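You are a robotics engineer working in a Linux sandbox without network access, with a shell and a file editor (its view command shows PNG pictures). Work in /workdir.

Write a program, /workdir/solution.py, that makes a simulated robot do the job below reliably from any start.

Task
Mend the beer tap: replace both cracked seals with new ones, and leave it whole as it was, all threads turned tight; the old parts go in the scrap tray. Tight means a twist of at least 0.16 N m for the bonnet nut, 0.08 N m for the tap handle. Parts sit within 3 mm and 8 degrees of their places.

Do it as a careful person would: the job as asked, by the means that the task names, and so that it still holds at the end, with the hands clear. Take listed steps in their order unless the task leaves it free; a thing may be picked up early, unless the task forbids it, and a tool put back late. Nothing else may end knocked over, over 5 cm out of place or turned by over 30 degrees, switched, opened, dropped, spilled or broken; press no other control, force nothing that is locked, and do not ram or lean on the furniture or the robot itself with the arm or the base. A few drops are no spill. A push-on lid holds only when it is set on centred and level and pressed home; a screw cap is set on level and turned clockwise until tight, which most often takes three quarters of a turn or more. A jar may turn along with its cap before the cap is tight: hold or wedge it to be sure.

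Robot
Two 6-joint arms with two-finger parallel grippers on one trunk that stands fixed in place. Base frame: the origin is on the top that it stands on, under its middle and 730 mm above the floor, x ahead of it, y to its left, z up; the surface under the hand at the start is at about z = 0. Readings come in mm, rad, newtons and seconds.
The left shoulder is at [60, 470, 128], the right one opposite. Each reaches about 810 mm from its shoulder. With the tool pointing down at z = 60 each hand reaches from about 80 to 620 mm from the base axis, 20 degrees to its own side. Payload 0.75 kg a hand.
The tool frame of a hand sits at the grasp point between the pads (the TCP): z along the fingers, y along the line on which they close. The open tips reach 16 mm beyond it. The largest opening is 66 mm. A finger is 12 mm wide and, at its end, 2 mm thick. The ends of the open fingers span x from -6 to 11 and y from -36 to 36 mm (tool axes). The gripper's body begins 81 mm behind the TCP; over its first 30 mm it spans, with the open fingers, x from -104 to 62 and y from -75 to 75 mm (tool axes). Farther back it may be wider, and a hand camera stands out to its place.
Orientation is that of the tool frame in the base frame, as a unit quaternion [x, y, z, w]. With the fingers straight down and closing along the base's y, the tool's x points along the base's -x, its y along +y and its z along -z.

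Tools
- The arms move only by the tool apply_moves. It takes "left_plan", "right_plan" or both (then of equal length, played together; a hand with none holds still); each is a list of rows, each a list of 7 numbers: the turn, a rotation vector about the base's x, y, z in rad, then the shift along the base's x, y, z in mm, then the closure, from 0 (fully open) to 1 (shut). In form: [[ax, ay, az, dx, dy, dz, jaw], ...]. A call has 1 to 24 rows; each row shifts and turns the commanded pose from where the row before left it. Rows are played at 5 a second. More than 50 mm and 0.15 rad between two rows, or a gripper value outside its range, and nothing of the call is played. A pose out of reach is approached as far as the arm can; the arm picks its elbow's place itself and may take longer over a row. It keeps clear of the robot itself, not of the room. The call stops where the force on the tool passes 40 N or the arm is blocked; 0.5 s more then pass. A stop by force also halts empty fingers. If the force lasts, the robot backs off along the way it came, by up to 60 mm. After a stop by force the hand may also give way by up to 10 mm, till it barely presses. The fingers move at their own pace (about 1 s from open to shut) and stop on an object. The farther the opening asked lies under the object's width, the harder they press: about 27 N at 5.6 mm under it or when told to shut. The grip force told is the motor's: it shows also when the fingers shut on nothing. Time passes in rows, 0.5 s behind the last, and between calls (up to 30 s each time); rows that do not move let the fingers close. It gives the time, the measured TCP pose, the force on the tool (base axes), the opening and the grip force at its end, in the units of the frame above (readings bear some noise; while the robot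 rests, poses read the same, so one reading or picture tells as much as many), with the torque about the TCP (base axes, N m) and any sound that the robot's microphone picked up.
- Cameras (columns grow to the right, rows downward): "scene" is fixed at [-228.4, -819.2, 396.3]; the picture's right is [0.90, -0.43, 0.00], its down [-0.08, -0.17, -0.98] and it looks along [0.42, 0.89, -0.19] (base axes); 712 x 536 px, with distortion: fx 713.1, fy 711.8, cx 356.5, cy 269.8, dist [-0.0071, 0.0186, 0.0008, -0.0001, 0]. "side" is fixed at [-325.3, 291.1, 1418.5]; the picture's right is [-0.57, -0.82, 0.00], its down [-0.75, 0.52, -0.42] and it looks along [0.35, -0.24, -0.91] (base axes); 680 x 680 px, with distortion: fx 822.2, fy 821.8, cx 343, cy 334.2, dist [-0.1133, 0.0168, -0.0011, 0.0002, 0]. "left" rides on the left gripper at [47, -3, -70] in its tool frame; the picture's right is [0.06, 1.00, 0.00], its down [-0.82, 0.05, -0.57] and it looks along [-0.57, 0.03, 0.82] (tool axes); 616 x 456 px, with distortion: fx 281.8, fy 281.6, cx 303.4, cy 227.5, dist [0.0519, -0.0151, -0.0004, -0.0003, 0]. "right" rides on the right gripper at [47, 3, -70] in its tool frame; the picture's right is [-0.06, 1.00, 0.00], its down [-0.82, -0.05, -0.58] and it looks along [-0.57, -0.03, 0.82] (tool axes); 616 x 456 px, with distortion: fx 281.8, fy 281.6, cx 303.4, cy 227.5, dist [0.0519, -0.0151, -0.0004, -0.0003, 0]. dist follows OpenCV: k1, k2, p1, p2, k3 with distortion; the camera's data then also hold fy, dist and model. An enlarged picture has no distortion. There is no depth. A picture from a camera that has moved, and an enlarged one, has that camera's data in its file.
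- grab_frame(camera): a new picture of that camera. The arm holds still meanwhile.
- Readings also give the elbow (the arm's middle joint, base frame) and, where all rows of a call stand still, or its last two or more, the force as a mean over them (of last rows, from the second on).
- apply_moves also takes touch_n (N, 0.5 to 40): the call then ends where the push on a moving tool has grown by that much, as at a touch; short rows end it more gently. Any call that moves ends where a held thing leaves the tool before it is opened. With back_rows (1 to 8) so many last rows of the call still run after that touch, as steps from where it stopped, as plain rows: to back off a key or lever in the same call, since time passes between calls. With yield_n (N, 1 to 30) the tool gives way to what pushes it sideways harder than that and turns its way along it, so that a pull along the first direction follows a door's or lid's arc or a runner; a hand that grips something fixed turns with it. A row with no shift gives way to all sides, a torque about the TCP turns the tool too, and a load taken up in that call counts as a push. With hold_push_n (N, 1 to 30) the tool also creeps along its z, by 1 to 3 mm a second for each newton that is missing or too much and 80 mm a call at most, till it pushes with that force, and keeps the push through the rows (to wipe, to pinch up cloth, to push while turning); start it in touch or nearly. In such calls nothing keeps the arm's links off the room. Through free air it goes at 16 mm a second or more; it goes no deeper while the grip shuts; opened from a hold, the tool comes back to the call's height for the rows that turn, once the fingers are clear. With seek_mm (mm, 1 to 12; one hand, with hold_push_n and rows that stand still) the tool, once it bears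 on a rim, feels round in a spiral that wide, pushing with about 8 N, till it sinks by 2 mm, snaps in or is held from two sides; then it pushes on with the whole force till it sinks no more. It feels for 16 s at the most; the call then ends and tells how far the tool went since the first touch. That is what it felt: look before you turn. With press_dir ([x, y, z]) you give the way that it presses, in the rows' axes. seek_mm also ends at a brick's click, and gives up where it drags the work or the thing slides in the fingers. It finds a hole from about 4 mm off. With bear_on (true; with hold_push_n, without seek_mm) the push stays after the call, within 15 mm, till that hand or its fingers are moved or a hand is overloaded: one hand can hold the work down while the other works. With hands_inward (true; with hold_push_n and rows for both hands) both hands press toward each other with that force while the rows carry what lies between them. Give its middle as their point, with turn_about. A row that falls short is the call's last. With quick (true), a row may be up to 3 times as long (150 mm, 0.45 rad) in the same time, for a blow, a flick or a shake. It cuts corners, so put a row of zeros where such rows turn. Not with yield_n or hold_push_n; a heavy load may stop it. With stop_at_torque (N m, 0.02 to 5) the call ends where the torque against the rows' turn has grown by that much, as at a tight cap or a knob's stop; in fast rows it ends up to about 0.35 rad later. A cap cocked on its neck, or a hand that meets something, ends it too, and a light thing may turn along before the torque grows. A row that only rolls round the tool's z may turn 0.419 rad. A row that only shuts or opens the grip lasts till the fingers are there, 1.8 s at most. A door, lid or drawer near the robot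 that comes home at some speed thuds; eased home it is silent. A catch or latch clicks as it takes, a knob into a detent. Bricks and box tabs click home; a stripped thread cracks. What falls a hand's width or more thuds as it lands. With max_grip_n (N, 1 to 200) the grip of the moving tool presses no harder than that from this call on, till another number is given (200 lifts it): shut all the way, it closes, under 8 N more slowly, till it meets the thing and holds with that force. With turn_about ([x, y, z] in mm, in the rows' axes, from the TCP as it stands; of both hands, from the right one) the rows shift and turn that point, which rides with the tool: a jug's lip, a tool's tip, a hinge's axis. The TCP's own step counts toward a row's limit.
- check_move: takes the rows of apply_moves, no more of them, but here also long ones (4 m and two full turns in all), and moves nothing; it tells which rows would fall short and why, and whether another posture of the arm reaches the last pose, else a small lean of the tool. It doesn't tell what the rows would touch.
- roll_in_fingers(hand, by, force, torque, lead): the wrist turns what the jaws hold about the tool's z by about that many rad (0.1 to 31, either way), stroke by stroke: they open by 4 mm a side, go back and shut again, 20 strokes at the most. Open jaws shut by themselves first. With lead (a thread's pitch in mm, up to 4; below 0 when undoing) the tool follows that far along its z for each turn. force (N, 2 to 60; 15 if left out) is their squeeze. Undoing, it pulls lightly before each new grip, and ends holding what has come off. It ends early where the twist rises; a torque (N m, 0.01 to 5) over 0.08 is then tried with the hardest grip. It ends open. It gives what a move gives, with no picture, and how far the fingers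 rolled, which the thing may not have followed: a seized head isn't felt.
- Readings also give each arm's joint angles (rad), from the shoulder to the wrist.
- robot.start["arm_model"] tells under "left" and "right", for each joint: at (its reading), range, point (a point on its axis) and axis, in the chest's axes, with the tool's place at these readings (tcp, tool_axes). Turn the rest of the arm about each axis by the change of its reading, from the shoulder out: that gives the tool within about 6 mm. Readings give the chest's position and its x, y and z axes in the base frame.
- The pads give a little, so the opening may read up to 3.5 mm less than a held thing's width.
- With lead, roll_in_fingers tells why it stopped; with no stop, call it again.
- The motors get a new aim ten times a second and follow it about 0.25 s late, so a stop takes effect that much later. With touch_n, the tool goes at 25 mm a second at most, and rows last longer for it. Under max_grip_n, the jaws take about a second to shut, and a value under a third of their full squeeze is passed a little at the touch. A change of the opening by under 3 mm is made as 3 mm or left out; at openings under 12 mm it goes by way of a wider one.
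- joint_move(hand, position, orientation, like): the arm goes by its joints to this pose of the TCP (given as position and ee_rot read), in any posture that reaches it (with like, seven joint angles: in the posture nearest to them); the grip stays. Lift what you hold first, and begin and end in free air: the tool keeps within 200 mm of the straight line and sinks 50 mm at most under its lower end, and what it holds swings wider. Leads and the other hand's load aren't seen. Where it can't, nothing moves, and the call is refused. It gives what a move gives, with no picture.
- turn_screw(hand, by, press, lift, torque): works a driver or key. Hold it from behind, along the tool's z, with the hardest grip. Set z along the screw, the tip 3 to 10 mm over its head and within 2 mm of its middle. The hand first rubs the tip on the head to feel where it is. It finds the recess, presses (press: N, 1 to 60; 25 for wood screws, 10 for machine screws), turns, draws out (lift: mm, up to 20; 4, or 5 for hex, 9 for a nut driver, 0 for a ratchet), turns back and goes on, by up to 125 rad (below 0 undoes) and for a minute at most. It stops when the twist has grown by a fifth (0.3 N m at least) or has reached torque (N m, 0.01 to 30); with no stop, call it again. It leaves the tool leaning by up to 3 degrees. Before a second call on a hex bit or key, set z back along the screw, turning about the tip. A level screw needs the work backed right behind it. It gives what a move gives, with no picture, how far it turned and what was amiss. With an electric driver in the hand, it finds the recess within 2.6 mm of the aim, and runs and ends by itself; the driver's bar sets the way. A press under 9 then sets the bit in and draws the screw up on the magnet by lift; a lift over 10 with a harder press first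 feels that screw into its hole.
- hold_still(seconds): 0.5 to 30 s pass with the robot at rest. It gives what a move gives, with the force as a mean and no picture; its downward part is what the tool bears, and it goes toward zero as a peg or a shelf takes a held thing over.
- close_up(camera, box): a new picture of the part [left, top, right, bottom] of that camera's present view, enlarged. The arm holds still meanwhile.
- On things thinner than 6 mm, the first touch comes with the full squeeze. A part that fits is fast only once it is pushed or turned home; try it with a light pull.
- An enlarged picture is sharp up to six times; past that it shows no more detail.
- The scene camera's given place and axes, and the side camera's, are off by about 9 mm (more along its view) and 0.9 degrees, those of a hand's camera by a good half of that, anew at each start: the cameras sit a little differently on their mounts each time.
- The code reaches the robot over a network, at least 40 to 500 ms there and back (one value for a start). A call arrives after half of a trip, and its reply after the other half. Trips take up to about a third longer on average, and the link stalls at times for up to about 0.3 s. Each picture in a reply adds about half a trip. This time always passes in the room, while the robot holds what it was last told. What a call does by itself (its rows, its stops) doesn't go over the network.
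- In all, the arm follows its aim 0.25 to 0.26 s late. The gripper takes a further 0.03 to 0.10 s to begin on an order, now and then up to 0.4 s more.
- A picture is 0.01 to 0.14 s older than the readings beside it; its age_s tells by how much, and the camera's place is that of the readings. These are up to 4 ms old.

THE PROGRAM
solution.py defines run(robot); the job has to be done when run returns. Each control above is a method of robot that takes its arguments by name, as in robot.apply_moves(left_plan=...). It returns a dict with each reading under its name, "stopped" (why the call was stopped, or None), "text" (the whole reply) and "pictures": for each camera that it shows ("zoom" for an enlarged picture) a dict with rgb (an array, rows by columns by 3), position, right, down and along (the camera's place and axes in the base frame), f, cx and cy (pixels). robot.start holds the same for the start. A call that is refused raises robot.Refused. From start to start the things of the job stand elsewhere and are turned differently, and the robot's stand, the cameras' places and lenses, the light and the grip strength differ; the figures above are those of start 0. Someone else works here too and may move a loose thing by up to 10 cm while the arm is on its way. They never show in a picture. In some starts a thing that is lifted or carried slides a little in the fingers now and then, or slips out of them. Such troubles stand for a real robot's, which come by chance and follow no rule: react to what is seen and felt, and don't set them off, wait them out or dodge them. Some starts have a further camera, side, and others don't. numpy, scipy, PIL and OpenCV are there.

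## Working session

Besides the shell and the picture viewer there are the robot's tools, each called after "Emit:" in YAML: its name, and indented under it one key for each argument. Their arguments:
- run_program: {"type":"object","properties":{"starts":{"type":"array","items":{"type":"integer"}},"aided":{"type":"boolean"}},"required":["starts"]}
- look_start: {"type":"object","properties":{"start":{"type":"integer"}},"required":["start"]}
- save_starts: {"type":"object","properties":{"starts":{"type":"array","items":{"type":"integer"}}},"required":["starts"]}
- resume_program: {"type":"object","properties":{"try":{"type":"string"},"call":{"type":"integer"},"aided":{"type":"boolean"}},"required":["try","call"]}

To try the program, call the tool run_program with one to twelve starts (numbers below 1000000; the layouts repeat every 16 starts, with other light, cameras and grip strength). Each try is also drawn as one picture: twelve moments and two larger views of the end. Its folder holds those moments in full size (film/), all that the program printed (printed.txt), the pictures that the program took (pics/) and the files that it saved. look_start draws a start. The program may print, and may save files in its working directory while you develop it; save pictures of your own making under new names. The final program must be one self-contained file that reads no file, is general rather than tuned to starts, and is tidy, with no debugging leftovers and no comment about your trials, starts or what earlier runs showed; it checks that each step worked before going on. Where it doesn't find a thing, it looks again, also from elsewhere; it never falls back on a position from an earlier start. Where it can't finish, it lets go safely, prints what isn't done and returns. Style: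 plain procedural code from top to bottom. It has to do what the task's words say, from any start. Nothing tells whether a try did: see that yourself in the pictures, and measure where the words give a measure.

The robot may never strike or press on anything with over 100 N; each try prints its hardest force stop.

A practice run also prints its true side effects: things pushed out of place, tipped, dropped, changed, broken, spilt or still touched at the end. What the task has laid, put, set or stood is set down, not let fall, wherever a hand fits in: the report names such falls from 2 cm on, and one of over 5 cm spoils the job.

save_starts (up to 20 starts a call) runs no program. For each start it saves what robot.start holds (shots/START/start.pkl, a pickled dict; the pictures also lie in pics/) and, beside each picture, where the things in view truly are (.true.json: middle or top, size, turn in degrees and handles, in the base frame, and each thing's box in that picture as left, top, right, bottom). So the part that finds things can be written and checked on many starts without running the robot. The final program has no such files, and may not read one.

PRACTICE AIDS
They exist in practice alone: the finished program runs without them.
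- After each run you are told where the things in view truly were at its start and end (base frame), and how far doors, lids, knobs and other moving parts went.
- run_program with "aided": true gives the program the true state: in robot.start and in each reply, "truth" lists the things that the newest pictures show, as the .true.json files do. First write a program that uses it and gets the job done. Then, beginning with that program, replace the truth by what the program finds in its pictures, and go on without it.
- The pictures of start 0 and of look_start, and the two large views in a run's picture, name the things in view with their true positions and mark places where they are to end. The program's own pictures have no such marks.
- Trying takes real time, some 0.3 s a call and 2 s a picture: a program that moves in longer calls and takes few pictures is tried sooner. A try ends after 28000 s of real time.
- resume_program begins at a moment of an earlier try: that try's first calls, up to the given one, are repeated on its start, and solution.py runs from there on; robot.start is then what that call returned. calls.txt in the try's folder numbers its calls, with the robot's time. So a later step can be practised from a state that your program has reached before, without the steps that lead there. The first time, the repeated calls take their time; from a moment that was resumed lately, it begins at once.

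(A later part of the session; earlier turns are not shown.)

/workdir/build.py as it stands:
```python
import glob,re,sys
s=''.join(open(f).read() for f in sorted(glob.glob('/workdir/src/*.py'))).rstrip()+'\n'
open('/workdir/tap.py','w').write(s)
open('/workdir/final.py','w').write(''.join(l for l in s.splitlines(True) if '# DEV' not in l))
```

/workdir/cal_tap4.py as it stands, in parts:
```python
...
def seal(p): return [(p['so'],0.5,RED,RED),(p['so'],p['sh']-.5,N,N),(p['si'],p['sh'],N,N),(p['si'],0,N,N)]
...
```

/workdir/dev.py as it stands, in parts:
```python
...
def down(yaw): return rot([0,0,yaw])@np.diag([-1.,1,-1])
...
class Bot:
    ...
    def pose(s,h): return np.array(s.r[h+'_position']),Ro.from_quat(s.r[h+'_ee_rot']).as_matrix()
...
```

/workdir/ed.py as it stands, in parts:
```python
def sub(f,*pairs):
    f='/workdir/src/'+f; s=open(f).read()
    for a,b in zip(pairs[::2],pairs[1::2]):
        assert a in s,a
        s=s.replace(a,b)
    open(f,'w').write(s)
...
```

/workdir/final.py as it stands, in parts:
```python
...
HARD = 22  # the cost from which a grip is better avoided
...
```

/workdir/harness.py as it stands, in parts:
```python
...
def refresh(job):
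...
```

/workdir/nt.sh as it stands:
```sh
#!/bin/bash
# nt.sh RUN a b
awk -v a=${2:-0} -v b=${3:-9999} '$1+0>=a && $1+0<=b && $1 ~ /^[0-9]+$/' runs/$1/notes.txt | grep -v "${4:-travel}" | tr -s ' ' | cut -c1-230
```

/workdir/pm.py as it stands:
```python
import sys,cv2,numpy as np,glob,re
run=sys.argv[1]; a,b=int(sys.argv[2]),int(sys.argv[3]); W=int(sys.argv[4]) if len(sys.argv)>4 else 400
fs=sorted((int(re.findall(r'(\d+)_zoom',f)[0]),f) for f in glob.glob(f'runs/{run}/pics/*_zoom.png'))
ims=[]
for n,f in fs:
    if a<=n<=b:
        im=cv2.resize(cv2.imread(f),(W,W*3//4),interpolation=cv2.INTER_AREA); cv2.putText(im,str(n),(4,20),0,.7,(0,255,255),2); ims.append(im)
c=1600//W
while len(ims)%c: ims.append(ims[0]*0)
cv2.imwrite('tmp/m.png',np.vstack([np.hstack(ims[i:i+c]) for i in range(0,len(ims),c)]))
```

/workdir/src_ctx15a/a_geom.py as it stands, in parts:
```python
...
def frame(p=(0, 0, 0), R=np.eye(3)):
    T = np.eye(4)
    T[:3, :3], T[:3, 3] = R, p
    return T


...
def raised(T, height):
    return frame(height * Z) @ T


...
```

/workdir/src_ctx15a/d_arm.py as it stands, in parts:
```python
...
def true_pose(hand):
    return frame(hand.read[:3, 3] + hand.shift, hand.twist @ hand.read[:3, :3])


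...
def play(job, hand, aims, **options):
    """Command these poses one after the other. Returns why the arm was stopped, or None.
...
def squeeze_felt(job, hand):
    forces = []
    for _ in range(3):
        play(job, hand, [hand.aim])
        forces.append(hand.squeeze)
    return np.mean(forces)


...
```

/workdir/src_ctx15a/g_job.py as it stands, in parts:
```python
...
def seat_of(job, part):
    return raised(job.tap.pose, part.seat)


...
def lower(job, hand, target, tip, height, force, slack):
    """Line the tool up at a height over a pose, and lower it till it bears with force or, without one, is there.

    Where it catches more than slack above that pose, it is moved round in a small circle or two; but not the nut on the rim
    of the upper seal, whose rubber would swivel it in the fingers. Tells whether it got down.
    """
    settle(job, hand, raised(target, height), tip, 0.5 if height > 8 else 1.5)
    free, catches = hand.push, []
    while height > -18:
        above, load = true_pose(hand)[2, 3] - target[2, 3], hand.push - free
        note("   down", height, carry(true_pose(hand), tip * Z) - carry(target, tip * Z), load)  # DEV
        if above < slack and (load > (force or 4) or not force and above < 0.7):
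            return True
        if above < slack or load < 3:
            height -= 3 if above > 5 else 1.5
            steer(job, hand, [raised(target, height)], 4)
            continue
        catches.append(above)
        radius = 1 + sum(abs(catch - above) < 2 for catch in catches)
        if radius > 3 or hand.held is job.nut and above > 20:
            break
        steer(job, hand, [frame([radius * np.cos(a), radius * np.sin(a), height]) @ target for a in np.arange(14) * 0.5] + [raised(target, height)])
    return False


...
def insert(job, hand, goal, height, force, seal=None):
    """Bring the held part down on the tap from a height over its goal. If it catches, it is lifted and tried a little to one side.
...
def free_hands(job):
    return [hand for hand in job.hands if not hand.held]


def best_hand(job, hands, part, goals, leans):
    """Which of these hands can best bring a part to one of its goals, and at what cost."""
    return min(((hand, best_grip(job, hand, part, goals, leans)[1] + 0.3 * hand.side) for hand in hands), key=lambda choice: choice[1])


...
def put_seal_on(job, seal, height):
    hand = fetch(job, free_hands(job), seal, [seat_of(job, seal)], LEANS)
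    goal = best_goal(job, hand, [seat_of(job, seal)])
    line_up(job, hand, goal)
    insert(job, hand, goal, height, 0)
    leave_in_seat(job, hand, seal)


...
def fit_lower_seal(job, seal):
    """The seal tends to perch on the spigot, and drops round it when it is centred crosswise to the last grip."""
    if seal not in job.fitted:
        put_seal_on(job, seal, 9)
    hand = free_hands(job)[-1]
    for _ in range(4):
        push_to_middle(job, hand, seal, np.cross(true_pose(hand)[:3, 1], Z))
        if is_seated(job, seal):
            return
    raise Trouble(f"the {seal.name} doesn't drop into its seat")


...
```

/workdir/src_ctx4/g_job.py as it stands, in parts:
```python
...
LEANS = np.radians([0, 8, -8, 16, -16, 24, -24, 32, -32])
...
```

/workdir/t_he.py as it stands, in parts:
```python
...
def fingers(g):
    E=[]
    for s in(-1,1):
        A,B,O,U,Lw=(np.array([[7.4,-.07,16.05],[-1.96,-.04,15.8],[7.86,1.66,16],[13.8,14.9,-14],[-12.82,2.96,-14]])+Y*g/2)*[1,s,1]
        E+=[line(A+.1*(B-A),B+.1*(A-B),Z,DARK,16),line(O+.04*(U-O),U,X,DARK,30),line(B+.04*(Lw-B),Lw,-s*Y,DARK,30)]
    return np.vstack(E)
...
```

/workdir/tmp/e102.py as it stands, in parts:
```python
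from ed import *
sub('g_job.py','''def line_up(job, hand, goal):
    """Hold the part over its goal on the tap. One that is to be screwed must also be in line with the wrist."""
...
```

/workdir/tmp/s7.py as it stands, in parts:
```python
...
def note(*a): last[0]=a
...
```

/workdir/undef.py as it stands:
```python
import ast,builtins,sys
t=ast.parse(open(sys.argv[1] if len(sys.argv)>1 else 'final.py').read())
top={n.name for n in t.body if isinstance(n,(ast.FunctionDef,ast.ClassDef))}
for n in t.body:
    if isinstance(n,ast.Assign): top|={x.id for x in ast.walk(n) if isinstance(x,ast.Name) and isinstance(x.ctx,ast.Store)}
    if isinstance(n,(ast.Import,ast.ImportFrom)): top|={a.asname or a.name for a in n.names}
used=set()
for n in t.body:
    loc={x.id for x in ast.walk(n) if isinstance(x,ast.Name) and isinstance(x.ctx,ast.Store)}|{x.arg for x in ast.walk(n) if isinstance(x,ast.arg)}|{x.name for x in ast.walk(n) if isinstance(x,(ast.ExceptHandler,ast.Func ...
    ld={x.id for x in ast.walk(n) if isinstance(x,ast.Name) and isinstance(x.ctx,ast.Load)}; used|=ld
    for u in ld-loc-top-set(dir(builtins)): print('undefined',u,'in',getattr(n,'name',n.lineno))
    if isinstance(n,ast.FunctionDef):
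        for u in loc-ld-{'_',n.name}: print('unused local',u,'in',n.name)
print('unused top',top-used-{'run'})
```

```bash
cd /workdir; cat > tmp/e103.py <<'E'
from ed import *
sub('g_job.py','''    of the upper seal, whose rubber would swivel it in the fingers. Tells whether it got down.
    """
''','''    of the upper seal, whose rubber would swivel it in the fingers. Fingers that lose a seal on the way rise again, since they
    would drag it along as they open. Tells whether the part got down.
    """
''','''    while height > -18:
        above, load =''','''    while height > -18:
        if hand.held and hand.squeeze < 0.7 and squeeze_felt(job, hand) < 0.45:
            note("   LOST", hand.squeeze)  # DEV
            steer(job, hand, [raised(true_pose(hand), 15)], 5)
            return True
        above, load =''','''    if seal not in job.fitted:
        put_seal_on(job, seal, 9)
''','''    if seal not in job.fitted:
        costs = [best_hand(job, free_hands(job), spare, [seat_of(job, seal)], LEANS)[1] for spare in job.new]
        if np.isinf(costs[0]) and costs[1] < HARD:  # it has been moved out of reach: the other one will do
            seal.pose, job.new[1].pose = job.new[1].pose, seal.pose
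        put_seal_on(job, seal, 9)
''')
E
./py tmp/e103.py; ./go.sh 7 8 092_start161; python undef.py; cat > tmp/swap.py <<'E'
import pickle,time,tap,harness,devlog,numpy as np
tap.note=lambda *a:None
for run in ('092_start166','092_start182','092_start168'):
    job,_=pickle.load(open(f'runs/{run}/job7.pkl','rb')); harness.refresh(job)
    class Stop(Exception): pass
    def fake(job,seal,h): print('  takes',seal.pose[:3,3].round()); raise Stop
    tap.put_seal_on=fake
    for move in (0,1):
        if move: job.new[0].pose=tap.frame([200,420,0])
        print(run,[s.pose[:3,3].round() for s in job.new]); t=time.time()
        try: tap.fit_lower_seal(job,job.new[0])
        except Stop: print('  ',round(time.time()-t,1),'s')
E
./py tmp/swap.py
cat > solution.py <<'E'
import sys; sys.path.insert(0,'/workdir')
import harness,tap
steer=tap.steer; state=[0]
def patched(job,hand,targets,stride=40,**o):
    if stride==4 and hand.held is job.new[0] and not state[0]:
        state[0]=1; hand.jaw-=5/66; tap.play(job,hand,[hand.aim]*3)
    return steer(job,hand,targets,stride,**o)
tap.steer=patched
def run(robot): harness.run(robot,7,9,'092_start161')
E
```

```text
runs/092_start161/job7.pkl call 317
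unused top set()
092_start166 [array([173.,   6.,  -1.]), array([301., 285.,  -1.])]
  takes [173.   6.  -1.]
   0.6 s
092_start166 [array([200., 420.,   0.]), array([301., 285.,  -1.])]
  takes [200. 420.   0.]
   0.0 s
092_start182 [array([173.,   5.,  -1.]), array([301., 284.,  -1.])]
  takes [173.   5.  -1.]
   0.6 s
092_start182 [array([200., 420.,   0.]), array([301., 284.,  -1.])]
  takes [200. 420.   0.]
   0.0 s
092_start168 [array([183.,  99.,  -1.]), array([ 97., 277.,   7.])]
  takes [183.  99.  -1.]
   0.4 s
092_start168 [array([200., 420.,   0.]), array([ 97., 277.,   7.])]
  takes [200. 420.   0.]
   0.0 s
```

```bash
cd /workdir; sed -i 's/if move: job.new\[0\].pose=tap.frame(\[200,420,0\])/if move: job.new[1].pose=job.new[0].pose; job.new[0].pose=tap.frame([200,420,0])/' tmp/swap.py; ./py tmp/swap.py | sed -n 4,6p
```

```text
092_start166 [array([200., 420.,   0.]), array([173.,   6.,  -1.])]
  takes [173.   6.  -1.]
   0.7 s
```

Emit:
resume_program:
  try: "092_start161"
  call: 317
  aided: true

```text
start 161: the program ran to its end; ended at 779 s after 111 calls; force stops 0; side effects: none; picture: runs/096_start161/film.png
truly, at the start (base frame, mm): new seal middle [215.0, 105.0, 5.0], turned 67.0 degrees; tap lever middle [125.0, 0.0, 109.0], turned -90.0 degrees; new seal middle [203.0, -21.0, 13.0], turned -179.0 degrees; bonnet nut middle [125.0, 0.0, 103.0], turned -90.0 degrees; tap handle middle [125.0, 0.0, 175.0], turned -90.0 degrees; tap scrap top [190.0, -241.0, 4.0], turned -59.0 degrees; leaflet middle [411.0, 43.0, 133.0], turned -89.0 degrees; scrap tray middle [190.0, -241.0, 13.0], turned -59.0 degrees; spares block middle [201.0, 243.0, 8.0], turned -68.0 degrees
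truly, at the end (base frame, mm): new seal middle [125.0, -1.0, 93.0], turned 157.0 degrees; tap lever middle [125.0, 0.0, 110.0], turned -90.0 degrees; new seal middle [203.0, -21.0, 13.0], turned -179.0 degrees; bonnet nut middle [246.0, -163.0, 20.0], turned -130.0 degrees; tap handle middle [116.0, -133.0, 35.0], turned -172.0 degrees; cracked seal middle [210.0, -251.0, 9.0], turned -99.0 degrees; cracked seal middle [177.0, -226.0, 9.0], turned -90.0 degrees; tap scrap top [190.0, -241.0, 4.0], turned -59.0 degrees; scrap tray middle [190.0, -241.0, 13.0], turned -59.0 degrees; leaflet middle [411.0, 43.0, 133.0], turned -89.0 degrees; spares block middle [201.0, 243.0, 8.0], turned -68.0 degrees
done 428
```

```bash
cd /workdir; ./nt.sh 096_start161 350 385 zzz | cut -c1-150; python build.py; cp final.py solution.py; diff final_e102.py final.py; python undef.py; grep -c 'note(\|keep(\|audit(\|DEV\|dbg' final.py
```

```text
350 ERR lower new seal [0.7 0.0 -0.1] tool [-0.7 0.1 0.0]
350 settled 0 [-1.7 -0.1 4.9] lag [-2.5 1.6 4.7] [1.5 -0.5 0.1] elbow 1.06 [0.3 -0.1 0.2]
352 in hand 0.95 5 [3.1 0.1 16.6] [0.2 -6.2 0.0]
354 tap right 0.90 224 0 [-0.4 -0.3 0.9] [-0.2 0.1 -0.0]
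363 ERR lower new seal [-0.2 0.6 0.5] tool [0.2 0.6 -0.5]
363 settled 8 [0.2 0.5 1.3] lag [-1.9 1.2 -0.1] [0.7 -0.2 0.1] elbow 1.13 [0.2 0.0 0.1]
363 down 9 [-0.2 -0.5 7.7] 0.00
368 LOST 0.00
373 tap right 0.82 268 0 [0.1 0.2 0.2] [0.1 -0.0 -0.0]
375 askew lower new seal [51.7 35.6 31.5 22.6 24.5 20.6 35.4 28.7 28.4] [-0.0 -0.9 -0.2] 0.03
375 CENTRE 88.10 [1.0 -0.0 0.0]
376 travel right [125.1 6.1 128.0] via [141.8 128.0] merit 0.00
378 settled 0 [0.3 -0.1 -0.9] lag [-1.8 1.1 -0.6] [0.7 -0.3 0.1] elbow 1.11 [0.1 -0.3 -0.2]
380 tap right 0.82 245 0 [0.7 -0.2 0.0] [-0.4 -0.1 -0.1]
382 settled 1 [0.8 -0.1 -0.2] lag [-1.9 0.7 -2.2] [0.8 -0.3 -0.1] elbow 1.14 [0.2 -0.2 -0.1]
1417c1417,1418
<     of the upper seal, whose rubber would swivel it in the fingers. Tells whether it got down.
---
>     of the upper seal, whose rubber would swivel it in the fingers. Fingers that lose a seal on the way rise again, since they
>     would drag it along as they open. Tells whether the part got down.
1421a1423,1425
>         if hand.held and hand.squeeze < 0.7 and squeeze_felt(job, hand) < 0.45:
>             steer(job, hand, [raised(true_pose(hand), 15)], 5)
>             return True
1686a1691,1693
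>         costs = [best_hand(job, free_hands(job), spare, [seat_of(job, seal)], LEANS)[1] for spare in job.new]
>         if np.isinf(costs[0]) and costs[1] < HARD:  # it has been moved out of reach: the other one will do
>             seal.pose, job.new[1].pose = job.new[1].pose, seal.pose
unused top set()
0
```

```bash
cd /workdir; cat > tmp/lowsq2.py <<'E'
import glob,pickle,re,numpy as np,os
n=0;alls=[]
for d in sorted(glob.glob('runs/0[6-9]?_start*')):
    if not os.path.exists(d+'/notes.txt') or not os.path.exists(d+'/log.pkl'): continue
    lines=open(d+'/notes.txt').read().split('\n')
    if not lines[0].strip().startswith(('0','1','2','3','4','5','6','7','8','9')) or '== 0' not in lines[0]: continue
    try: L=pickle.load(open(d+'/log.pkl','rb'))
    except Exception: continue
    groups=[];step=None;prev=False
    for l in lines:
        m=re.search(r'== (\d+)',l)
        if m: step=m[1]
        m=re.match(r'\s*(\d+)\s+down',l)
        if m:
            if not prev: groups.append((step,[]))
            groups[-1][1].append(int(m[1]))
        prev=bool(m)
    for step,g in groups:
        sq=[]
        for c in g:
            if c-1>=len(L) or L[c-1][0]!='apply_moves': continue
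            h='left' if 'left_plan' in L[c-1][1] else 'right'; r=L[c-1][2]
            if 17<r[h+'_finger_gap']<26 and L[c-1][1][h+'_plan'][-1][6]<.95: sq.append(r[h+'_finger_force'])
        if len(sq)>2:
            n+=1; run=np.convolve(sq,[1/3]*3,'valid').min(); alls.append(run)
            if run<0.85: print(d[5:],step,g[0],sq)
print(n,np.percentile(alls,[0,1,5,50]))
E
./py tmp/lowsq2.py
```

```text
066_start16 7 326 [1.6, 1.0, 0.3, 0.8, 0.9]
068_start58 7 364 [1.6, 0.2, 0.4, 0.5, 0.4, 0.2, 0.2, 0.4]
089_start151 9 428 [0.0, 0.1, 0.1, 0.2, 0.0, 0.1, 0.1, 0.0, 0.1, 0.0, 0.0, 0.1, 0.1, 0.1, 0.0, 0.0, 0.1, 0.1, 0.7, 0.1]
527 [0.03333333 0.96666667 1.2        3.3       ]
```

```bash
cd /workdir; ./nt.sh 068_start58 340 385 zzz | cut -c1-130; echo; ./nt.sh 089_start151 405 470 zzz | cut -c1-130; python - <<'E'
import pickle
for run,a,b in (('068_start58',362,374),('089_start151',420,452)):
    L=pickle.load(open(f'/workdir/runs/{run}/log.pkl','rb'))
    for c in range(a,b):
        n,k,r=L[c-1]
        if n!='apply_moves': continue
        h='left' if 'left_plan' in k else 'right'
        print(c,h,r[h+'_position'],r[h+'_finger_gap'],r[h+'_finger_force'],[(t['centre'],t['tilt']) for t in r.get('truth',[]) if t['name']=='new seal'])
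E
```

```text
340 pinch 21.40 20.00 2.60
345 pinch 21.90 22.00 1.30
345 gap 22.00
348 in hand 0.97 5 [2.9 0.1 16.7] [-0.3 9.2 0.0]
348 travel right [276.2 51.3 140.5] via [115.6 140.5] merit 0.00
350 ERR lower new seal [-1.5 -2.0 -2.1] tool [2.3 1.5 1.8]
350 settled 0 [-0.6 0.8 5.9] lag [-1.1 2.1 2.4] [0.9 -0.5 0.1] elbow 0.67 [0.9 -0.2 -0.4]
352 in hand 0.98 5 [2.9 0.0 16.9] [-0.4 9.0 0.0]
354 tap right 0.91 250 [1.3 1.7 3.1] [1.0 -1.6 1.1]
364 ERR lower new seal [-0.2 -0.6 8.9] tool [-0.8 0.1 -8.9]
364 settled 9 [0.2 0.6 0.9] lag [-1.4 2.9 0.9] [1.4 -0.8 0.0] elbow 0.74 [0.1 -0.0 -0.0]
364 down 9 [-0.2 -0.6 8.1] 0.00
365 down 6 [-0.2 -0.6 8.5] 2.90
366 down 3 [-0.2 -0.4 8.6] 4.90
367 down 3 [-0.3 0.4 8.6] -5.10
368 down 0 [-0.3 0.4 8.5] 2.80
369 down -3 [-0.3 0.5 8.4] 4.50
370 down -3 [-0.3 0.6 8.5] 1.50
371 down -6 [-0.3 0.6 8.4] 7.80
374 in hand 0.00 35 [2.9 0.0 16.9] [-0.4 9.0 0.0]
376 in hand 0.00 35 [2.9 0.0 16.9] [-0.4 9.0 0.0]
379 TROUBLE the lower new seal isn't in the fingers
381 FIND lower new seal
382 travel right [268.4 32.0 149.4] via [212.9 149.4] merit 0.00
385 tap right 0.85 292 [0.8 -0.4 -0.7] [-0.4 -0.1 -0.7]

406 settled 1 [-0.3 0.2 -1.6] lag [0.1 0.8 -0.3] [-0.7 -0.1 0.1] elbow 2.12 [0.8 -0.0 0.0]
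408 part upper new seal 0.66 [0.8 0.0 0.1] [-0.2 0.1 0.0]
410 settled 1 [-0.2 -0.4 0.0] lag [0.4 -0.3 -0.9] [-0.4 -0.2 0.1] elbow 2.13 [0.3 -0.2 0.0]
415 pinch 21.40 21.40 1.43 -1.53
415 gap 21.40
418 in hand 0.97 5 [1.9 0.1 19.0] [0.0 0.8 -0.0]
418 travel left [132.2 -3.4 183.6] via [201.8 201.8] merit 0.00
420 ERR upper new seal [-0.0 0.4 4.2] tool [-0.0 0.4 -4.2]
420 settled 0 [1.1 -0.2 0.7] lag [0.9 -0.4 -0.5] [-0.8 -0.1 0.2] elbow 0.92 [-0.9 0.2 0.1]
422 in hand 0.85 5 [2.3 0.1 21.7] [0.1 1.6 -0.0]
424 tap left 0.82 228 0 [-0.3 -0.2 -1.1] [0.3 -0.1 -0.0]
428 ERR upper new seal [-1.1 -0.0 45.5] tool [-0.2 0.3 -45.5]
428 settled 3 [0.1 0.0 -0.7] lag [0.7 0.0 8.4] [-1.9 -0.1 0.1] elbow 0.97 [-0.3 0.1 0.0]
428 down 44 [-0.1 -0.0 44.7] 0.00
429 down 41 [-0.1 -0.2 42.2] 0.20
430 down 38 [-0.0 -0.2 39.0] -0.40
431 down 35 [-0.3 -0.6 38.0] -0.40
432 down 32 [-0.3 0.7 32.7] -1.00
433 down 29 [-0.2 -0.2 31.0] -0.90
434 down 26 [-0.2 -0.3 29.6] -0.10
435 down 23 [-0.2 -0.3 27.0] -1.10
436 down 20 [-0.2 -0.4 24.2] -0.70
437 down 17 [-0.2 -0.2 21.6] 0.70
438 down 14 [-0.3 0.1 18.8] 0.30
439 down 11 [-0.4 1.1 15.0] -1.20
440 down 8 [-0.2 0.6 12.9] -0.80
441 down 5 [-0.2 0.3 11.2] 0.00
442 down 2 [-0.5 1.3 7.2] -1.80
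443 down -1 [-0.4 1.2 4.5] 0.40
444 down -2.50 [-0.3 0.9 3.6] 1.00
445 down -4.00 [-0.5 0.8 3.0] 3.10
446 down -5.50 [-0.5 0.7 2.9] 3.70
447 down -7.00 [-0.5 0.5 2.9] 6.90
451 tap left 0.85 329 0 [0.1 0.1 0.2] [-0.0 0.1 0.0]
453 part upper new seal 0.57 [0.6 -0.2 -1.0] [-0.0 -0.1 0.0]
453 TRUTH [(w seal,125,0,93,44,0),( lever,125,0,109,-92,0),(w seal,126,0,113,-20,0),(et nut,238,-300,20,-125,0),(handle,129,-307,3
453 == 10 screw the bonnet nut tight
453 ready? right 3.80
453 TAKE right bonnet nut
454 grip 4.10 [0.0 0.0 -0.0 -0.0]
454 travel left [230.0 360.0 200.0] via [184.5 200.0] merit -0.69
455 travel right [237.5 -299.3 69.4] via [197.5 69.4] merit 0.00
458 loose bonnet nut 0.94 [237.4 -299.4 -0.3] 2 9
461 settled 0 [-0.0 -1.4 0.9] lag [-1.5 0.7 -1.1] [0.1 -0.4 -0.0] elbow 2.21 [-1.0 0.1 0.1]
463 part bonnet nut 0.91 [0.9 -0.3 0.0] [1.0 1.2 0.0]
466 settled 2 [-0.0 -0.4 0.0] lag [-0.5 1.4 -0.5] [-0.1 -0.3 0.0] elbow 2.22 [-0.1 0.1 -0.0]
468 gap 36.70
362 right [276.7, 52.3, 116.6] 22.1 1.4 [([354.0, 111.0, 11.0], 36), ([276.0, 50.0, 97.0], 1)]
363 right [275.5, 51.7, 111.5] 22.0 1.1 [([354.0, 111.0, 11.0], 36), ([275.0, 50.0, 93.0], 0)]
364 right [276.3, 53.5, 116.2] 22.1 1.6 [([354.0, 111.0, 11.0], 36), ([275.0, 52.0, 97.0], 1)]
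365 right [275.7, 51.8, 113.4] 21.6 0.2 [([354.0, 111.0, 11.0], 36), ([275.0, 50.0, 93.0], 0)]
366 right [275.7, 51.7, 113.8] 21.7 0.4 [([354.0, 111.0, 11.0], 36), ([275.0, 50.0, 93.0], 0)]
367 right [275.7, 51.9, 113.8] 21.7 0.5 [([354.0, 111.0, 11.0], 36), ([275.0, 50.0, 93.0], 0)]
368 right [275.5, 52.5, 113.8] 21.7 0.4 [([354.0, 111.0, 11.0], 36), ([275.0, 51.0, 93.0], 0)]
369 right [275.5, 52.5, 113.7] 21.6 0.2 [([354.0, 111.0, 11.0], 36), ([275.0, 51.0, 93.0], 0)]
370 right [275.5, 52.6, 113.6] 21.6 0.2 [([354.0, 111.0, 11.0], 36), ([275.0, 51.0, 93.0], 0)]
371 right [275.5, 52.6, 113.7] 21.7 0.4 [([354.0, 111.0, 11.0], 36), ([275.0, 51.0, 93.0], 0)]
372 right [275.5, 52.6, 113.6] 21.7 0.0 [([354.0, 111.0, 11.0], 36), ([275.0, 51.0, 93.0], 0)]
373 right [275.8, 52.0, 158.5] 21.6 0.0 [([354.0, 111.0, 11.0], 36), ([275.0, 51.0, 93.0], 0)]
420 left [128.6, 6.2, 186.9] 21.4 1.2 [([125.0, 0.0, 93.0], 0), ([123.0, 3.0, 169.0], 0)]
421 left [129.3, 3.6, 184.3] 21.4 2.2 [([125.0, 0.0, 93.0], 0), ([124.0, 0.0, 165.0], 1)]
426 left [130.6, 3.4, 171.4] 21.4 1.7 [([125.0, 0.0, 93.0], 0), ([125.0, 0.0, 152.0], 1)]
427 left [131.0, 3.3, 172.9] 21.4 1.6 [([125.0, 0.0, 93.0], 0), ([126.0, 0.0, 152.0], 1)]
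428 left [131.2, 3.5, 173.5] 21.1 0.0 [([125.0, 0.0, 93.0], 0), ([125.0, 0.0, 113.0], 0)]
429 left [130.6, 3.5, 177.4] 21.1 0.1 [([125.0, 0.0, 93.0], 0), ([126.0, 0.0, 113.0], 0)]
430 left [130.6, 3.4, 174.9] 21.1 0.1 [([125.0, 0.0, 93.0], 0), ([126.0, 0.0, 113.0], 0)]
431 left [130.7, 3.4, 171.7] 21.1 0.2 [([125.0, 0.0, 93.0], 0), ([126.0, 0.0, 113.0], 0)]
432 left [130.4, 3.0, 170.7] 21.1 0.0 [([125.0, 0.0, 93.0], 0), ([126.0, 0.0, 113.0], 0)]
433 left [130.4, 4.3, 165.4] 21.1 0.1 [([125.0, 0.0, 93.0], 0), ([126.0, 0.0, 113.0], 0)]
434 left [130.5, 3.4, 163.7] 21.1 0.1 [([125.0, 0.0, 93.0], 0), ([126.0, 0.0, 113.0], 0)]
435 left [130.5, 3.3, 162.3] 21.1 0.0 [([125.0, 0.0, 93.0], 0), ([126.0, 0.0, 113.0], 0)]
436 left [130.5, 3.4, 159.7] 21.1 0.1 [([125.0, 0.0, 93.0], 0), ([126.0, 0.0, 113.0], 0)]
437 left [130.5, 3.3, 156.9] 21.1 0.0 [([125.0, 0.0, 93.0], 0), ([126.0, 0.0, 113.0], 0)]
438 left [130.5, 3.5, 154.3] 21.1 0.0 [([125.0, 0.0, 93.0], 0), ([126.0, 0.0, 113.0], 0)]
439 left [130.4, 3.8, 151.5] 21.1 0.1 [([125.0, 0.0, 93.0], 0), ([126.0, 0.0, 113.0], 0)]
440 left [130.3, 4.8, 147.7] 21.1 0.1 [([125.0, 0.0, 93.0], 0), ([126.0, 0.0, 113.0], 0)]
441 left [130.5, 4.4, 145.6] 21.1 0.1 [([125.0, 0.0, 93.0], 0), ([126.0, 0.0, 113.0], 0)]
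442 left [130.5, 4.1, 143.9] 21.1 0.0 [([125.0, 0.0, 93.0], 0), ([126.0, 0.0, 113.0], 0)]
443 left [130.2, 5.1, 139.9] 21.1 0.0 [([125.0, 0.0, 93.0], 0), ([126.0, 0.0, 113.0], 0)]
444 left [130.3, 5.0, 137.2] 21.1 0.1 [([125.0, 0.0, 93.0], 0), ([126.0, 0.0, 113.0], 0)]
445 left [130.4, 4.7, 136.3] 21.1 0.1 [([125.0, 0.0, 93.0], 0), ([126.0, 0.0, 113.0], 0)]
446 left [130.2, 4.7, 135.7] 21.1 0.7 [([125.0, 0.0, 93.0], 0), ([126.0, 0.0, 113.0], 0)]
447 left [130.2, 4.6, 135.6] 21.1 0.1 [([125.0, 0.0, 93.0], 0), ([126.0, 0.0, 113.0], 0)]
448 left [130.2, 4.4, 135.6] 21.1 0.5 [([125.0, 0.0, 93.0], 0), ([126.0, 0.0, 113.0], 0)]
449 left [130.2, 4.4, 135.6] 37.1 0.1 [([125.0, 0.0, 93.0], 0), ([126.0, 0.0, 113.0], 0)]
450 left [130.7, 4.4, 170.0] 37.1 0.0 [([125.0, 0.0, 93.0], 0), ([126.0, 0.0, 113.0], 0)]
```

Emit:
run_program:
  starts: [224,225,226,227,228,229,230,231,232,233,234,235]
  aided: false

```text
start 224: the program ran to its end; ended at 1009 s after 627 calls; force stops 0; side effects: none; picture: runs/097_start224/film.png
truly, at the start (base frame, mm): new seal middle [105.0, 112.0, 5.0], turned 77.0 degrees; tap lever middle [125.0, -50.0, 109.0], turned -90.0 degrees; new seal middle [159.0, -115.0, 11.0], turned -80.0 degrees; bonnet nut middle [125.0, -50.0, 103.0], turned -90.0 degrees; tap handle middle [125.0, -50.0, 175.0], turned -90.0 degrees; tap scrap top [77.0, -318.0, 4.0], turned -82.0 degrees; scrap tray middle [77.0, -318.0, 13.0], turned -82.0 degrees; spares block middle [196.0, 199.0, 8.0], turned -78.0 degrees
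truly, at the end (base frame, mm): new seal middle [125.0, -51.0, 93.0], turned 156.0 degrees; tap lever middle [126.0, -51.0, 109.0], turned -91.0 degrees; new seal middle [126.0, -50.0, 113.0], turned -62.0 degrees; bonnet nut middle [125.0, -50.0, 103.0], turned 112.0 degrees; tap handle middle [126.0, -51.0, 175.0], turned 70.0 degrees; cracked seal middle [78.0, -342.0, 9.0], turned 6.0 degrees; cracked seal middle [71.0, -301.0, 9.0], turned -86.0 degrees; tap scrap top [77.0, -318.0, 4.0], turned -82.0 degrees; scrap tray middle [77.0, -318.0, 13.0], turned -82.0 degrees; spares block middle [196.0, 199.0, 8.0], turned -78.0 degrees; leaflet middle [359.0, 35.0, 133.0], turned -89.0 degrees
The bonnet nut is tight, with a twist of 0.54 N m.
The tap handle is tight, with a twist of 0.35 N m.
The tap is mended.

start 225: the program ran to its end; ended at 1337 s after 729 calls; force stops 0; side effects: none; picture: runs/097_start225/film.png
truly, at the start (base frame, mm): new seal middle [215.0, 105.0, 5.0], turned 67.0 degrees; tap lever middle [125.0, 0.0, 109.0], turned -90.0 degrees; new seal middle [203.0, -21.0, 13.0], turned -179.0 degrees; bonnet nut middle [125.0, 0.0, 103.0], turned -90.0 degrees; tap handle middle [125.0, 0.0, 175.0], turned -90.0 degrees; tap scrap top [190.0, -241.0, 4.0], turned -59.0 degrees; leaflet middle [411.0, 43.0, 133.0], turned -89.0 degrees; spares block middle [201.0, 243.0, 8.0], turned -68.0 degrees; scrap tray middle [190.0, -241.0, 13.0], turned -59.0 degrees
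truly, at the end (base frame, mm): new seal middle [125.0, -1.0, 93.0], turned 157.0 degrees; tap lever middle [125.0, -1.0, 109.0], turned -90.0 degrees; new seal middle [125.0, 0.0, 113.0], turned -159.0 degrees; bonnet nut middle [125.0, 0.0, 103.0], turned 83.0 degrees; tap handle middle [125.0, -1.0, 175.0], turned 65.0 degrees; cracked seal middle [207.0, -253.0, 9.0], turned -87.0 degrees; cracked seal middle [178.0, -227.0, 9.0], turned -82.0 degrees; tap scrap top [190.0, -241.0, 4.0], turned -59.0 degrees; spares block middle [201.0, 243.0, 8.0], turned -68.0 degrees; scrap tray middle [190.0, -241.0, 13.0], turned -59.0 degrees; leaflet middle [411.0, 43.0, 133.0], turned -89.0 degrees
The bonnet nut is tight, with a twist of 0.68 N m.
The tap handle is tight, with a twist of 0.34 N m.
The tap is mended.

start 226: the program ran to its end; ended at 1027 s after 661 calls; force stops 0; side effects: none; picture: runs/097_start226/film.png
truly, at the start (base frame, mm): new seal middle [190.0, -140.0, 5.0], turned 76.0 degrees; tap lever middle [175.0, -50.0, 109.0], turned -90.0 degrees; new seal middle [192.0, 269.0, 5.0], turned -61.0 degrees; bonnet nut middle [175.0, -50.0, 103.0], turned -90.0 degrees; tap handle middle [175.0, -50.0, 175.0], turned -90.0 degrees; tap scrap top [149.0, -290.0, 4.0], turned -84.0 degrees; leaflet middle [439.0, -93.0, 133.0], turned -94.0 degrees; scrap tray middle [149.0, -290.0, 13.0], turned -84.0 degrees
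truly, at the end (base frame, mm): new seal middle [175.0, -50.0, 93.0], turned 0.0 degrees; tap lever middle [175.0, -50.0, 109.0], turned -90.0 degrees; new seal middle [175.0, -50.0, 113.0], turned 26.0 degrees; bonnet nut middle [175.0, -50.0, 103.0], turned 115.0 degrees; tap handle middle [175.0, -51.0, 175.0], turned 74.0 degrees; cracked seal middle [152.0, -309.0, 9.0], turned -148.0 degrees; cracked seal middle [148.0, -273.0, 9.0], turned -98.0 degrees; tap scrap top [149.0, -290.0, 4.0], turned -84.0 degrees; scrap tray middle [149.0, -290.0, 13.0], turned -84.0 degrees; spares block middle [193.0, 100.0, 8.0], turned -55.0 degrees; leaflet middle [439.0, -93.0, 133.0], turned -94.0 degrees
The bonnet nut is tight, with a twist of 0.53 N m.
The tap handle is tight, with a twist of 0.41 N m.
The tap is mended.

start 227: the program ran to its end; ended at 1193 s after 710 calls; force stops 0; side effects: none; picture: runs/097_start227/film.png
truly, at the start (base frame, mm): new seal middle [317.0, 185.0, 5.0], turned 43.0 degrees; tap lever middle [175.0, 0.0, 109.0], turned -90.0 degrees; new seal middle [81.0, 6.0, 5.0], turned -64.0 degrees; bonnet nut middle [175.0, 0.0, 103.0], turned -90.0 degrees; tap handle middle [175.0, 0.0, 175.0], turned -90.0 degrees; tap scrap top [175.0, -274.0, 4.0], turned -107.0 degrees; leaflet middle [469.0, 99.0, 133.0], turned -90.0 degrees; spares block middle [215.0, 199.0, 8.0], turned -106.0 degrees; scrap tray middle [175.0, -274.0, 13.0], turned -107.0 degrees
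truly, at the end (base frame, mm): new seal middle [176.0, 0.0, 93.0], turned 113.0 degrees; tap lever middle [175.0, 0.0, 109.0], turned -90.0 degrees; new seal middle [174.0, 0.0, 113.0], turned -123.0 degrees; bonnet nut middle [175.0, 0.0, 103.0], turned 100.0 degrees; tap handle middle [175.0, 0.0, 175.0], turned 61.0 degrees; cracked seal middle [171.0, -296.0, 9.0], turned -30.0 degrees; cracked seal middle [182.0, -258.0, 9.0], turned -65.0 degrees; tap scrap top [175.0, -274.0, 4.0], turned -107.0 degrees; scrap tray middle [175.0, -274.0, 13.0], turned -107.0 degrees; spares block middle [215.0, 199.0, 8.0], turned -106.0 degrees; leaflet middle [469.0, 99.0, 133.0], turned -90.0 degrees
Mishap: the left hand can't get at the upper new seal.
The bonnet nut is tight, with a twist of 0.73 N m.
The tap handle is tight, with a twist of 0.27 N m.
The tap is mended.

start 228: the program ran to its end; ended at 1295 s after 750 calls; force stops 0; side effects: none; picture: runs/097_start228/film.png
truly, at the start (base frame, mm): new seal middle [279.0, 222.0, 5.0], turned -170.0 degrees; tap lever middle [175.0, -50.0, 109.0], turned -90.0 degrees; new seal middle [255.0, 141.0, 5.0], turned -134.0 degrees; bonnet nut middle [175.0, -50.0, 103.0], turned -90.0 degrees; tap handle middle [175.0, -50.0, 175.0], turned -90.0 degrees; tap scrap top [128.0, -266.0, 4.0], turned -89.0 degrees; leaflet middle [409.0, -106.0, 133.0], turned -88.0 degrees; spares block middle [174.0, 163.0, 8.0], turned -92.0 degrees; scrap tray middle [128.0, -266.0, 13.0], turned -89.0 degrees
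truly, at the end (base frame, mm): new seal middle [176.0, -50.0, 113.0], turned -75.0 degrees; tap lever middle [175.0, -50.0, 109.0], turned -89.0 degrees; new seal middle [175.0, -51.0, 93.0], turned -21.0 degrees; bonnet nut middle [175.0, -50.0, 103.0], turned 146.0 degrees; tap handle middle [175.0, -50.0, 175.0], turned 78.0 degrees; cracked seal middle [130.0, -244.0, 9.0], turned -102.0 degrees; tap scrap top [128.0, -266.0, 4.0], turned -89.0 degrees; scrap tray middle [128.0, -266.0, 13.0], turned -89.0 degrees; spares block middle [174.0, 163.0, 8.0], turned -92.0 degrees; leaflet middle [409.0, -106.0, 133.0], turned -88.0 degrees
Mishap: the bonnet nut can't be lined up with the upper new seal.
The bonnet nut is tight, with a twist of 0.73 N m.
The tap handle is tight, with a twist of 0.54 N m.
The tap is mended.

start 229: the program ran to its end; ended at 1253 s after 671 calls; force stops 0; side effects: none; picture: runs/097_start229/film.png
truly, at the start (base frame, mm): new seal middle [271.0, 112.0, 5.0], turned -19.0 degrees; tap lever middle [225.0, 0.0, 109.0], turned -90.0 degrees; new seal middle [298.0, 213.0, 5.0], turned 154.0 degrees; bonnet nut middle [225.0, 0.0, 103.0], turned -90.0 degrees; tap handle middle [225.0, 0.0, 175.0], turned -90.0 degrees; tap scrap top [134.0, -193.0, 4.0], turned -110.0 degrees; leaflet middle [479.0, 95.0, 133.0], turned -97.0 degrees; spares block middle [157.0, 235.0, 8.0], turned -96.0 degrees; scrap tray middle [134.0, -193.0, 13.0], turned -110.0 degrees
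truly, at the end (base frame, mm): new seal middle [225.0, 1.0, 93.0], turned -77.0 degrees; tap lever middle [225.0, 0.0, 109.0], turned -91.0 degrees; new seal middle [224.0, 0.0, 113.0], turned 154.0 degrees; bonnet nut middle [225.0, 0.0, 103.0], turned 99.0 degrees; tap handle middle [225.0, 0.0, 175.0], turned 61.0 degrees; cracked seal middle [127.0, -211.0, 9.0], turned -36.0 degrees; cracked seal middle [140.0, -175.0, 9.0], turned -107.0 degrees; tap scrap top [134.0, -193.0, 4.0], turned -110.0 degrees; spares block middle [157.0, 235.0, 8.0], turned -96.0 degrees; scrap tray middle [134.0, -193.0, 13.0], turned -110.0 degrees; leaflet middle [479.0, 95.0, 133.0], turned -97.0 degrees
The bonnet nut is tight, with a twist of 0.41 N m.
The tap handle is tight, with a twist of 0.36 N m.
The tap is mended.

start 230: the program ran to its end; ended at 1205 s after 664 calls; force stops 0; side effects: none; picture: runs/097_start230/film.png
truly, at the start (base frame, mm): new seal middle [304.0, 284.0, 5.0], turned -72.0 degrees; tap lever middle [275.0, -50.0, 109.0], turned -90.0 degrees; new seal middle [174.0, 6.0, 5.0], turned -10.0 degrees; bonnet nut middle [275.0, -50.0, 103.0], turned -90.0 degrees; tap handle middle [275.0, -50.0, 175.0], turned -90.0 degrees; tap scrap top [292.0, -284.0, 4.0], turned -63.0 degrees; scrap tray middle [292.0, -284.0, 13.0], turned -63.0 degrees; leaflet middle [535.0, -81.0, 133.0], turned -76.0 degrees
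truly, at the end (base frame, mm): new seal middle [274.0, -51.0, 113.0], turned 15.0 degrees; tap lever middle [274.0, -51.0, 109.0], turned -90.0 degrees; new seal middle [275.0, -51.0, 93.0], turned 9.0 degrees; bonnet nut middle [275.0, -50.0, 103.0], turned 113.0 degrees; tap handle middle [274.0, -51.0, 175.0], turned 67.0 degrees; cracked seal middle [310.0, -294.0, 9.0], turned -88.0 degrees; cracked seal middle [281.0, -264.0, 9.0], turned -92.0 degrees; tap scrap top [292.0, -284.0, 4.0], turned -63.0 degrees; scrap tray middle [292.0, -284.0, 13.0], turned -63.0 degrees; spares block middle [190.0, 137.0, 8.0], turned -55.0 degrees; leaflet middle [535.0, -81.0, 133.0], turned -76.0 degrees
The bonnet nut is tight, with a twist of 0.50 N m.
The tap handle is tight, with a twist of 0.49 N m.
The tap is mended.

start 231: the program ran to its end; ended at 1145 s after 687 calls; force stops 0; side effects: none; picture: runs/097_start231/film.png
truly, at the start (base frame, mm): new seal middle [97.0, 110.0, 5.0], turned -1.0 degrees; tap lever middle [125.0, 0.0, 109.0], turned -90.0 degrees; new seal middle [259.0, 279.0, 5.0], turned -28.0 degrees; bonnet nut middle [125.0, 0.0, 103.0], turned -90.0 degrees; tap handle middle [125.0, 0.0, 175.0], turned -90.0 degrees; tap scrap top [151.0, -184.0, 4.0], turned -102.0 degrees; leaflet middle [358.0, -17.0, 133.0], turned -84.0 degrees; scrap tray middle [151.0, -184.0, 13.0], turned -102.0 degrees; spares block middle [99.0, 244.0, 8.0], turned -83.0 degrees
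truly, at the end (base frame, mm): new seal middle [126.0, -1.0, 93.0], turned 112.0 degrees; tap lever middle [125.0, 0.0, 109.0], turned -89.0 degrees; new seal middle [125.0, 0.0, 113.0], turned -25.0 degrees; bonnet nut middle [125.0, 0.0, 103.0], turned 109.0 degrees; tap handle middle [125.0, 0.0, 175.0], turned 73.0 degrees; cracked seal middle [147.0, -203.0, 9.0], turned -53.0 degrees; cracked seal middle [155.0, -164.0, 9.0], turned -96.0 degrees; tap scrap top [151.0, -184.0, 4.0], turned -102.0 degrees; spares block middle [99.0, 244.0, 8.0], turned -83.0 degrees; scrap tray middle [151.0, -184.0, 13.0], turned -102.0 degrees; leaflet middle [358.0, -17.0, 133.0], turned -84.0 degrees
The bonnet nut is tight, with a twist of 0.76 N m.
The tap handle is tight, with a twist of 0.28 N m.
The tap is mended.

start 232: the program ran to its end; ended at 1176 s after 721 calls; force stops 0; side effects: none; picture: runs/097_start232/film.png
truly, at the start (base frame, mm): new seal middle [192.0, 105.0, 5.0], turned 74.0 degrees; tap lever middle [125.0, 0.0, 109.0], turned -90.0 degrees; new seal middle [110.0, 286.0, 11.0], turned -175.0 degrees; bonnet nut middle [125.0, 0.0, 103.0], turned -90.0 degrees; tap handle middle [125.0, 0.0, 175.0], turned -90.0 degrees; tap scrap top [284.0, -213.0, 4.0], turned -95.0 degrees; leaflet middle [351.0, 96.0, 133.0], turned -97.0 degrees; spares block middle [89.0, 218.0, 8.0], turned -84.0 degrees; scrap tray middle [284.0, -213.0, 13.0], turned -95.0 degrees
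truly, at the end (base frame, mm): new seal middle [126.0, -1.0, 93.0], turned 157.0 degrees; tap lever middle [125.0, 0.0, 109.0], turned -90.0 degrees; new seal middle [125.0, 0.0, 113.0], turned -66.0 degrees; bonnet nut middle [125.0, 0.0, 103.0], turned 111.0 degrees; tap handle middle [125.0, 0.0, 175.0], turned 77.0 degrees; cracked seal middle [281.0, -192.0, 9.0], turned 155.0 degrees; cracked seal middle [279.0, -233.0, 9.0], turned -111.0 degrees; tap scrap top [284.0, -213.0, 4.0], turned -95.0 degrees; scrap tray middle [284.0, -213.0, 13.0], turned -95.0 degrees; spares block middle [88.0, 218.0, 8.0], turned -83.0 degrees; leaflet middle [351.0, 96.0, 133.0], turned -97.0 degrees
The bonnet nut is tight, with a twist of 0.66 N m.
The tap handle is tight, with a twist of 0.49 N m.
The tap is mended.

start 233: the program ran to its end; ended at 1076 s after 669 calls; force stops 0; side effects: none; picture: runs/097_start233/film.png
truly, at the start (base frame, mm): new seal middle [261.0, 200.0, 5.0], turned -57.0 degrees; tap lever middle [175.0, -50.0, 109.0], turned -90.0 degrees; new seal middle [258.0, -23.0, 13.0], turned 24.0 degrees; bonnet nut middle [175.0, -50.0, 103.0], turned -90.0 degrees; tap handle middle [175.0, -50.0, 175.0], turned -90.0 degrees; tap scrap top [217.0, -260.0, 4.0], turned -80.0 degrees; scrap tray middle [217.0, -260.0, 13.0], turned -80.0 degrees; leaflet middle [426.0, -15.0, 133.0], turned -84.0 degrees
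truly, at the end (base frame, mm): new seal middle [175.0, -50.0, 113.0], turned 6.0 degrees; tap lever middle [175.0, -50.0, 109.0], turned -92.0 degrees; new seal middle [175.0, -50.0, 93.0], turned 168.0 degrees; bonnet nut middle [175.0, -50.0, 103.0], turned 112.0 degrees; tap handle middle [175.0, -51.0, 175.0], turned 73.0 degrees; cracked seal middle [222.0, -277.0, 9.0], turned -150.0 degrees; cracked seal middle [215.0, -244.0, 9.0], turned -85.0 degrees; tap scrap top [217.0, -260.0, 4.0], turned -81.0 degrees; scrap tray middle [217.0, -260.0, 13.0], turned -81.0 degrees; spares block middle [120.0, 61.0, 8.0], turned -115.0 degrees; leaflet middle [426.0, -15.0, 133.0], turned -84.0 degrees
The bonnet nut is tight, with a twist of 0.65 N m.
The tap handle is tight, with a twist of 0.42 N m.
The tap is mended.

start 234: the program ran to its end; ended at 1003 s after 648 calls; force stops 0; side effects: none; picture: runs/097_start234/film.png
truly, at the start (base frame, mm): new seal middle [354.0, 111.0, 11.0], turned 109.0 degrees; tap lever middle [275.0, 50.0, 109.0], turned -90.0 degrees; new seal middle [145.0, 49.0, 5.0], turned -161.0 degrees; bonnet nut middle [275.0, 50.0, 103.0], turned -90.0 degrees; tap handle middle [275.0, 50.0, 175.0], turned -90.0 degrees; tap scrap top [275.0, -165.0, 4.0], turned -58.0 degrees; spares block middle [238.0, 242.0, 8.0], turned -58.0 degrees; scrap tray middle [275.0, -165.0, 13.0], turned -58.0 degrees; leaflet middle [542.0, 112.0, 133.0], turned -93.0 degrees
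truly, at the end (base frame, mm): new seal middle [275.0, 50.0, 113.0], turned 58.0 degrees; tap lever middle [275.0, 50.0, 109.0], turned -90.0 degrees; new seal middle [275.0, 49.0, 93.0], turned -173.0 degrees; bonnet nut middle [275.0, 50.0, 103.0], turned 107.0 degrees; tap handle middle [275.0, 50.0, 175.0], turned 72.0 degrees; cracked seal middle [293.0, -178.0, 9.0], turned -80.0 degrees; cracked seal middle [272.0, -145.0, 9.0], turned -13.0 degrees; tap scrap top [275.0, -165.0, 4.0], turned -58.0 degrees; spares block middle [238.0, 242.0, 8.0], turned -58.0 degrees; scrap tray middle [275.0, -165.0, 13.0], turned -58.0 degrees; leaflet middle [542.0, 112.0, 133.0], turned -93.0 degrees; narrow segment middle [208.0, -747.0, 13.0], turned -79.0 degrees
The bonnet nut is tight, with a twist of 0.75 N m.
The tap handle is tight, with a twist of 0.31 N m.
The tap is mended.

start 235: the program ran to its end; ended at 1144 s after 660 calls; force stops 0; side effects: none; picture: runs/097_start235/film.png
truly, at the start (base frame, mm): new seal middle [213.0, 148.0, 5.0], turned 74.0 degrees; tap lever middle [175.0, 50.0, 109.0], turned -90.0 degrees; new seal middle [285.0, 82.0, 5.0], turned -149.0 degrees; bonnet nut middle [175.0, 50.0, 103.0], turned -90.0 degrees; tap handle middle [175.0, 50.0, 175.0], turned -90.0 degrees; tap scrap top [136.0, -222.0, 4.0], turned -96.0 degrees; leaflet middle [418.0, 45.0, 133.0], turned -90.0 degrees; spares block middle [108.0, 143.0, 8.0], turned -126.0 degrees; narrow segment middle [213.0, -743.0, 13.0], turned -98.0 degrees; scrap tray middle [136.0, -222.0, 13.0], turned -96.0 degrees
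truly, at the end (base frame, mm): new seal middle [175.0, 51.0, 93.0], turned 66.0 degrees; tap lever middle [175.0, 50.0, 109.0], turned -94.0 degrees; new seal middle [175.0, 50.0, 113.0], turned 25.0 degrees; bonnet nut middle [175.0, 50.0, 103.0], turned 114.0 degrees; tap handle middle [175.0, 50.0, 175.0], turned 58.0 degrees; cracked seal middle [116.0, -242.0, 9.0], turned -51.0 degrees; tap scrap top [136.0, -222.0, 4.0], turned -96.0 degrees; scrap tray middle [136.0, -222.0, 13.0], turned -96.0 degrees; spares block middle [108.0, 143.0, 8.0], turned -126.0 degrees; leaflet middle [418.0, 45.0, 133.0], turned -90.0 degrees; narrow segment middle [108.0, -747.0, 13.0], turned -79.0 degrees
The bonnet nut is tight, with a twist of 0.64 N m.
The tap handle is tight, with a twist of 0.49 N m.
The tap is mended.
```

```bash
cd /workdir; cat > tmp/tr.py <<'E'
import sys,cv2,numpy as np,glob,re
ims=[]
for run in sys.argv[1:]:
    fs=sorted((int(re.findall(r'(\d+)_zoom',f)[0]),f) for f in glob.glob(f'runs/{run}/pics/*_zoom.png'))
    got=[]
    for n,f in fs:
        im=cv2.resize(cv2.imread(f),(400,300),interpolation=cv2.INTER_AREA); h=cv2.cvtColor(im,cv2.COLOR_BGR2HSV)
        o=((h[...,0]>6)&(h[...,0]<20)&(h[...,1]>190)&(h[...,2]>90)).mean()
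        if o>0.035: cv2.putText(im,f'{run[-3:]} {n}',(4,20),0,.7,(0,255,255),2); got.append(im)
    got=got[-4:]
    ims+=got+[got[0]*0]*(4-len(got))
cv2.imwrite('tmp/tr.png',np.vstack([np.hstack(ims[i:i+4]) for i in range(0,len(ims),4)]))
E
python tmp/tr.py 097_start228 097_start235; python pm.py 097_start228 540 720 320; cp tmp/m.png tmp/m228.png; python pm.py 097_start227 440 600 320; cp tmp/m.png tmp/m227.png; md5sum final.py solution.py runs/097_start235/solution.py
```

```text
c6d911bb228df18802897b53229d48bb  final.py
c6d911bb228df18802897b53229d48bb  solution.py
c6d911bb228df18802897b53229d48bb  runs/097_start235/solution.py
```

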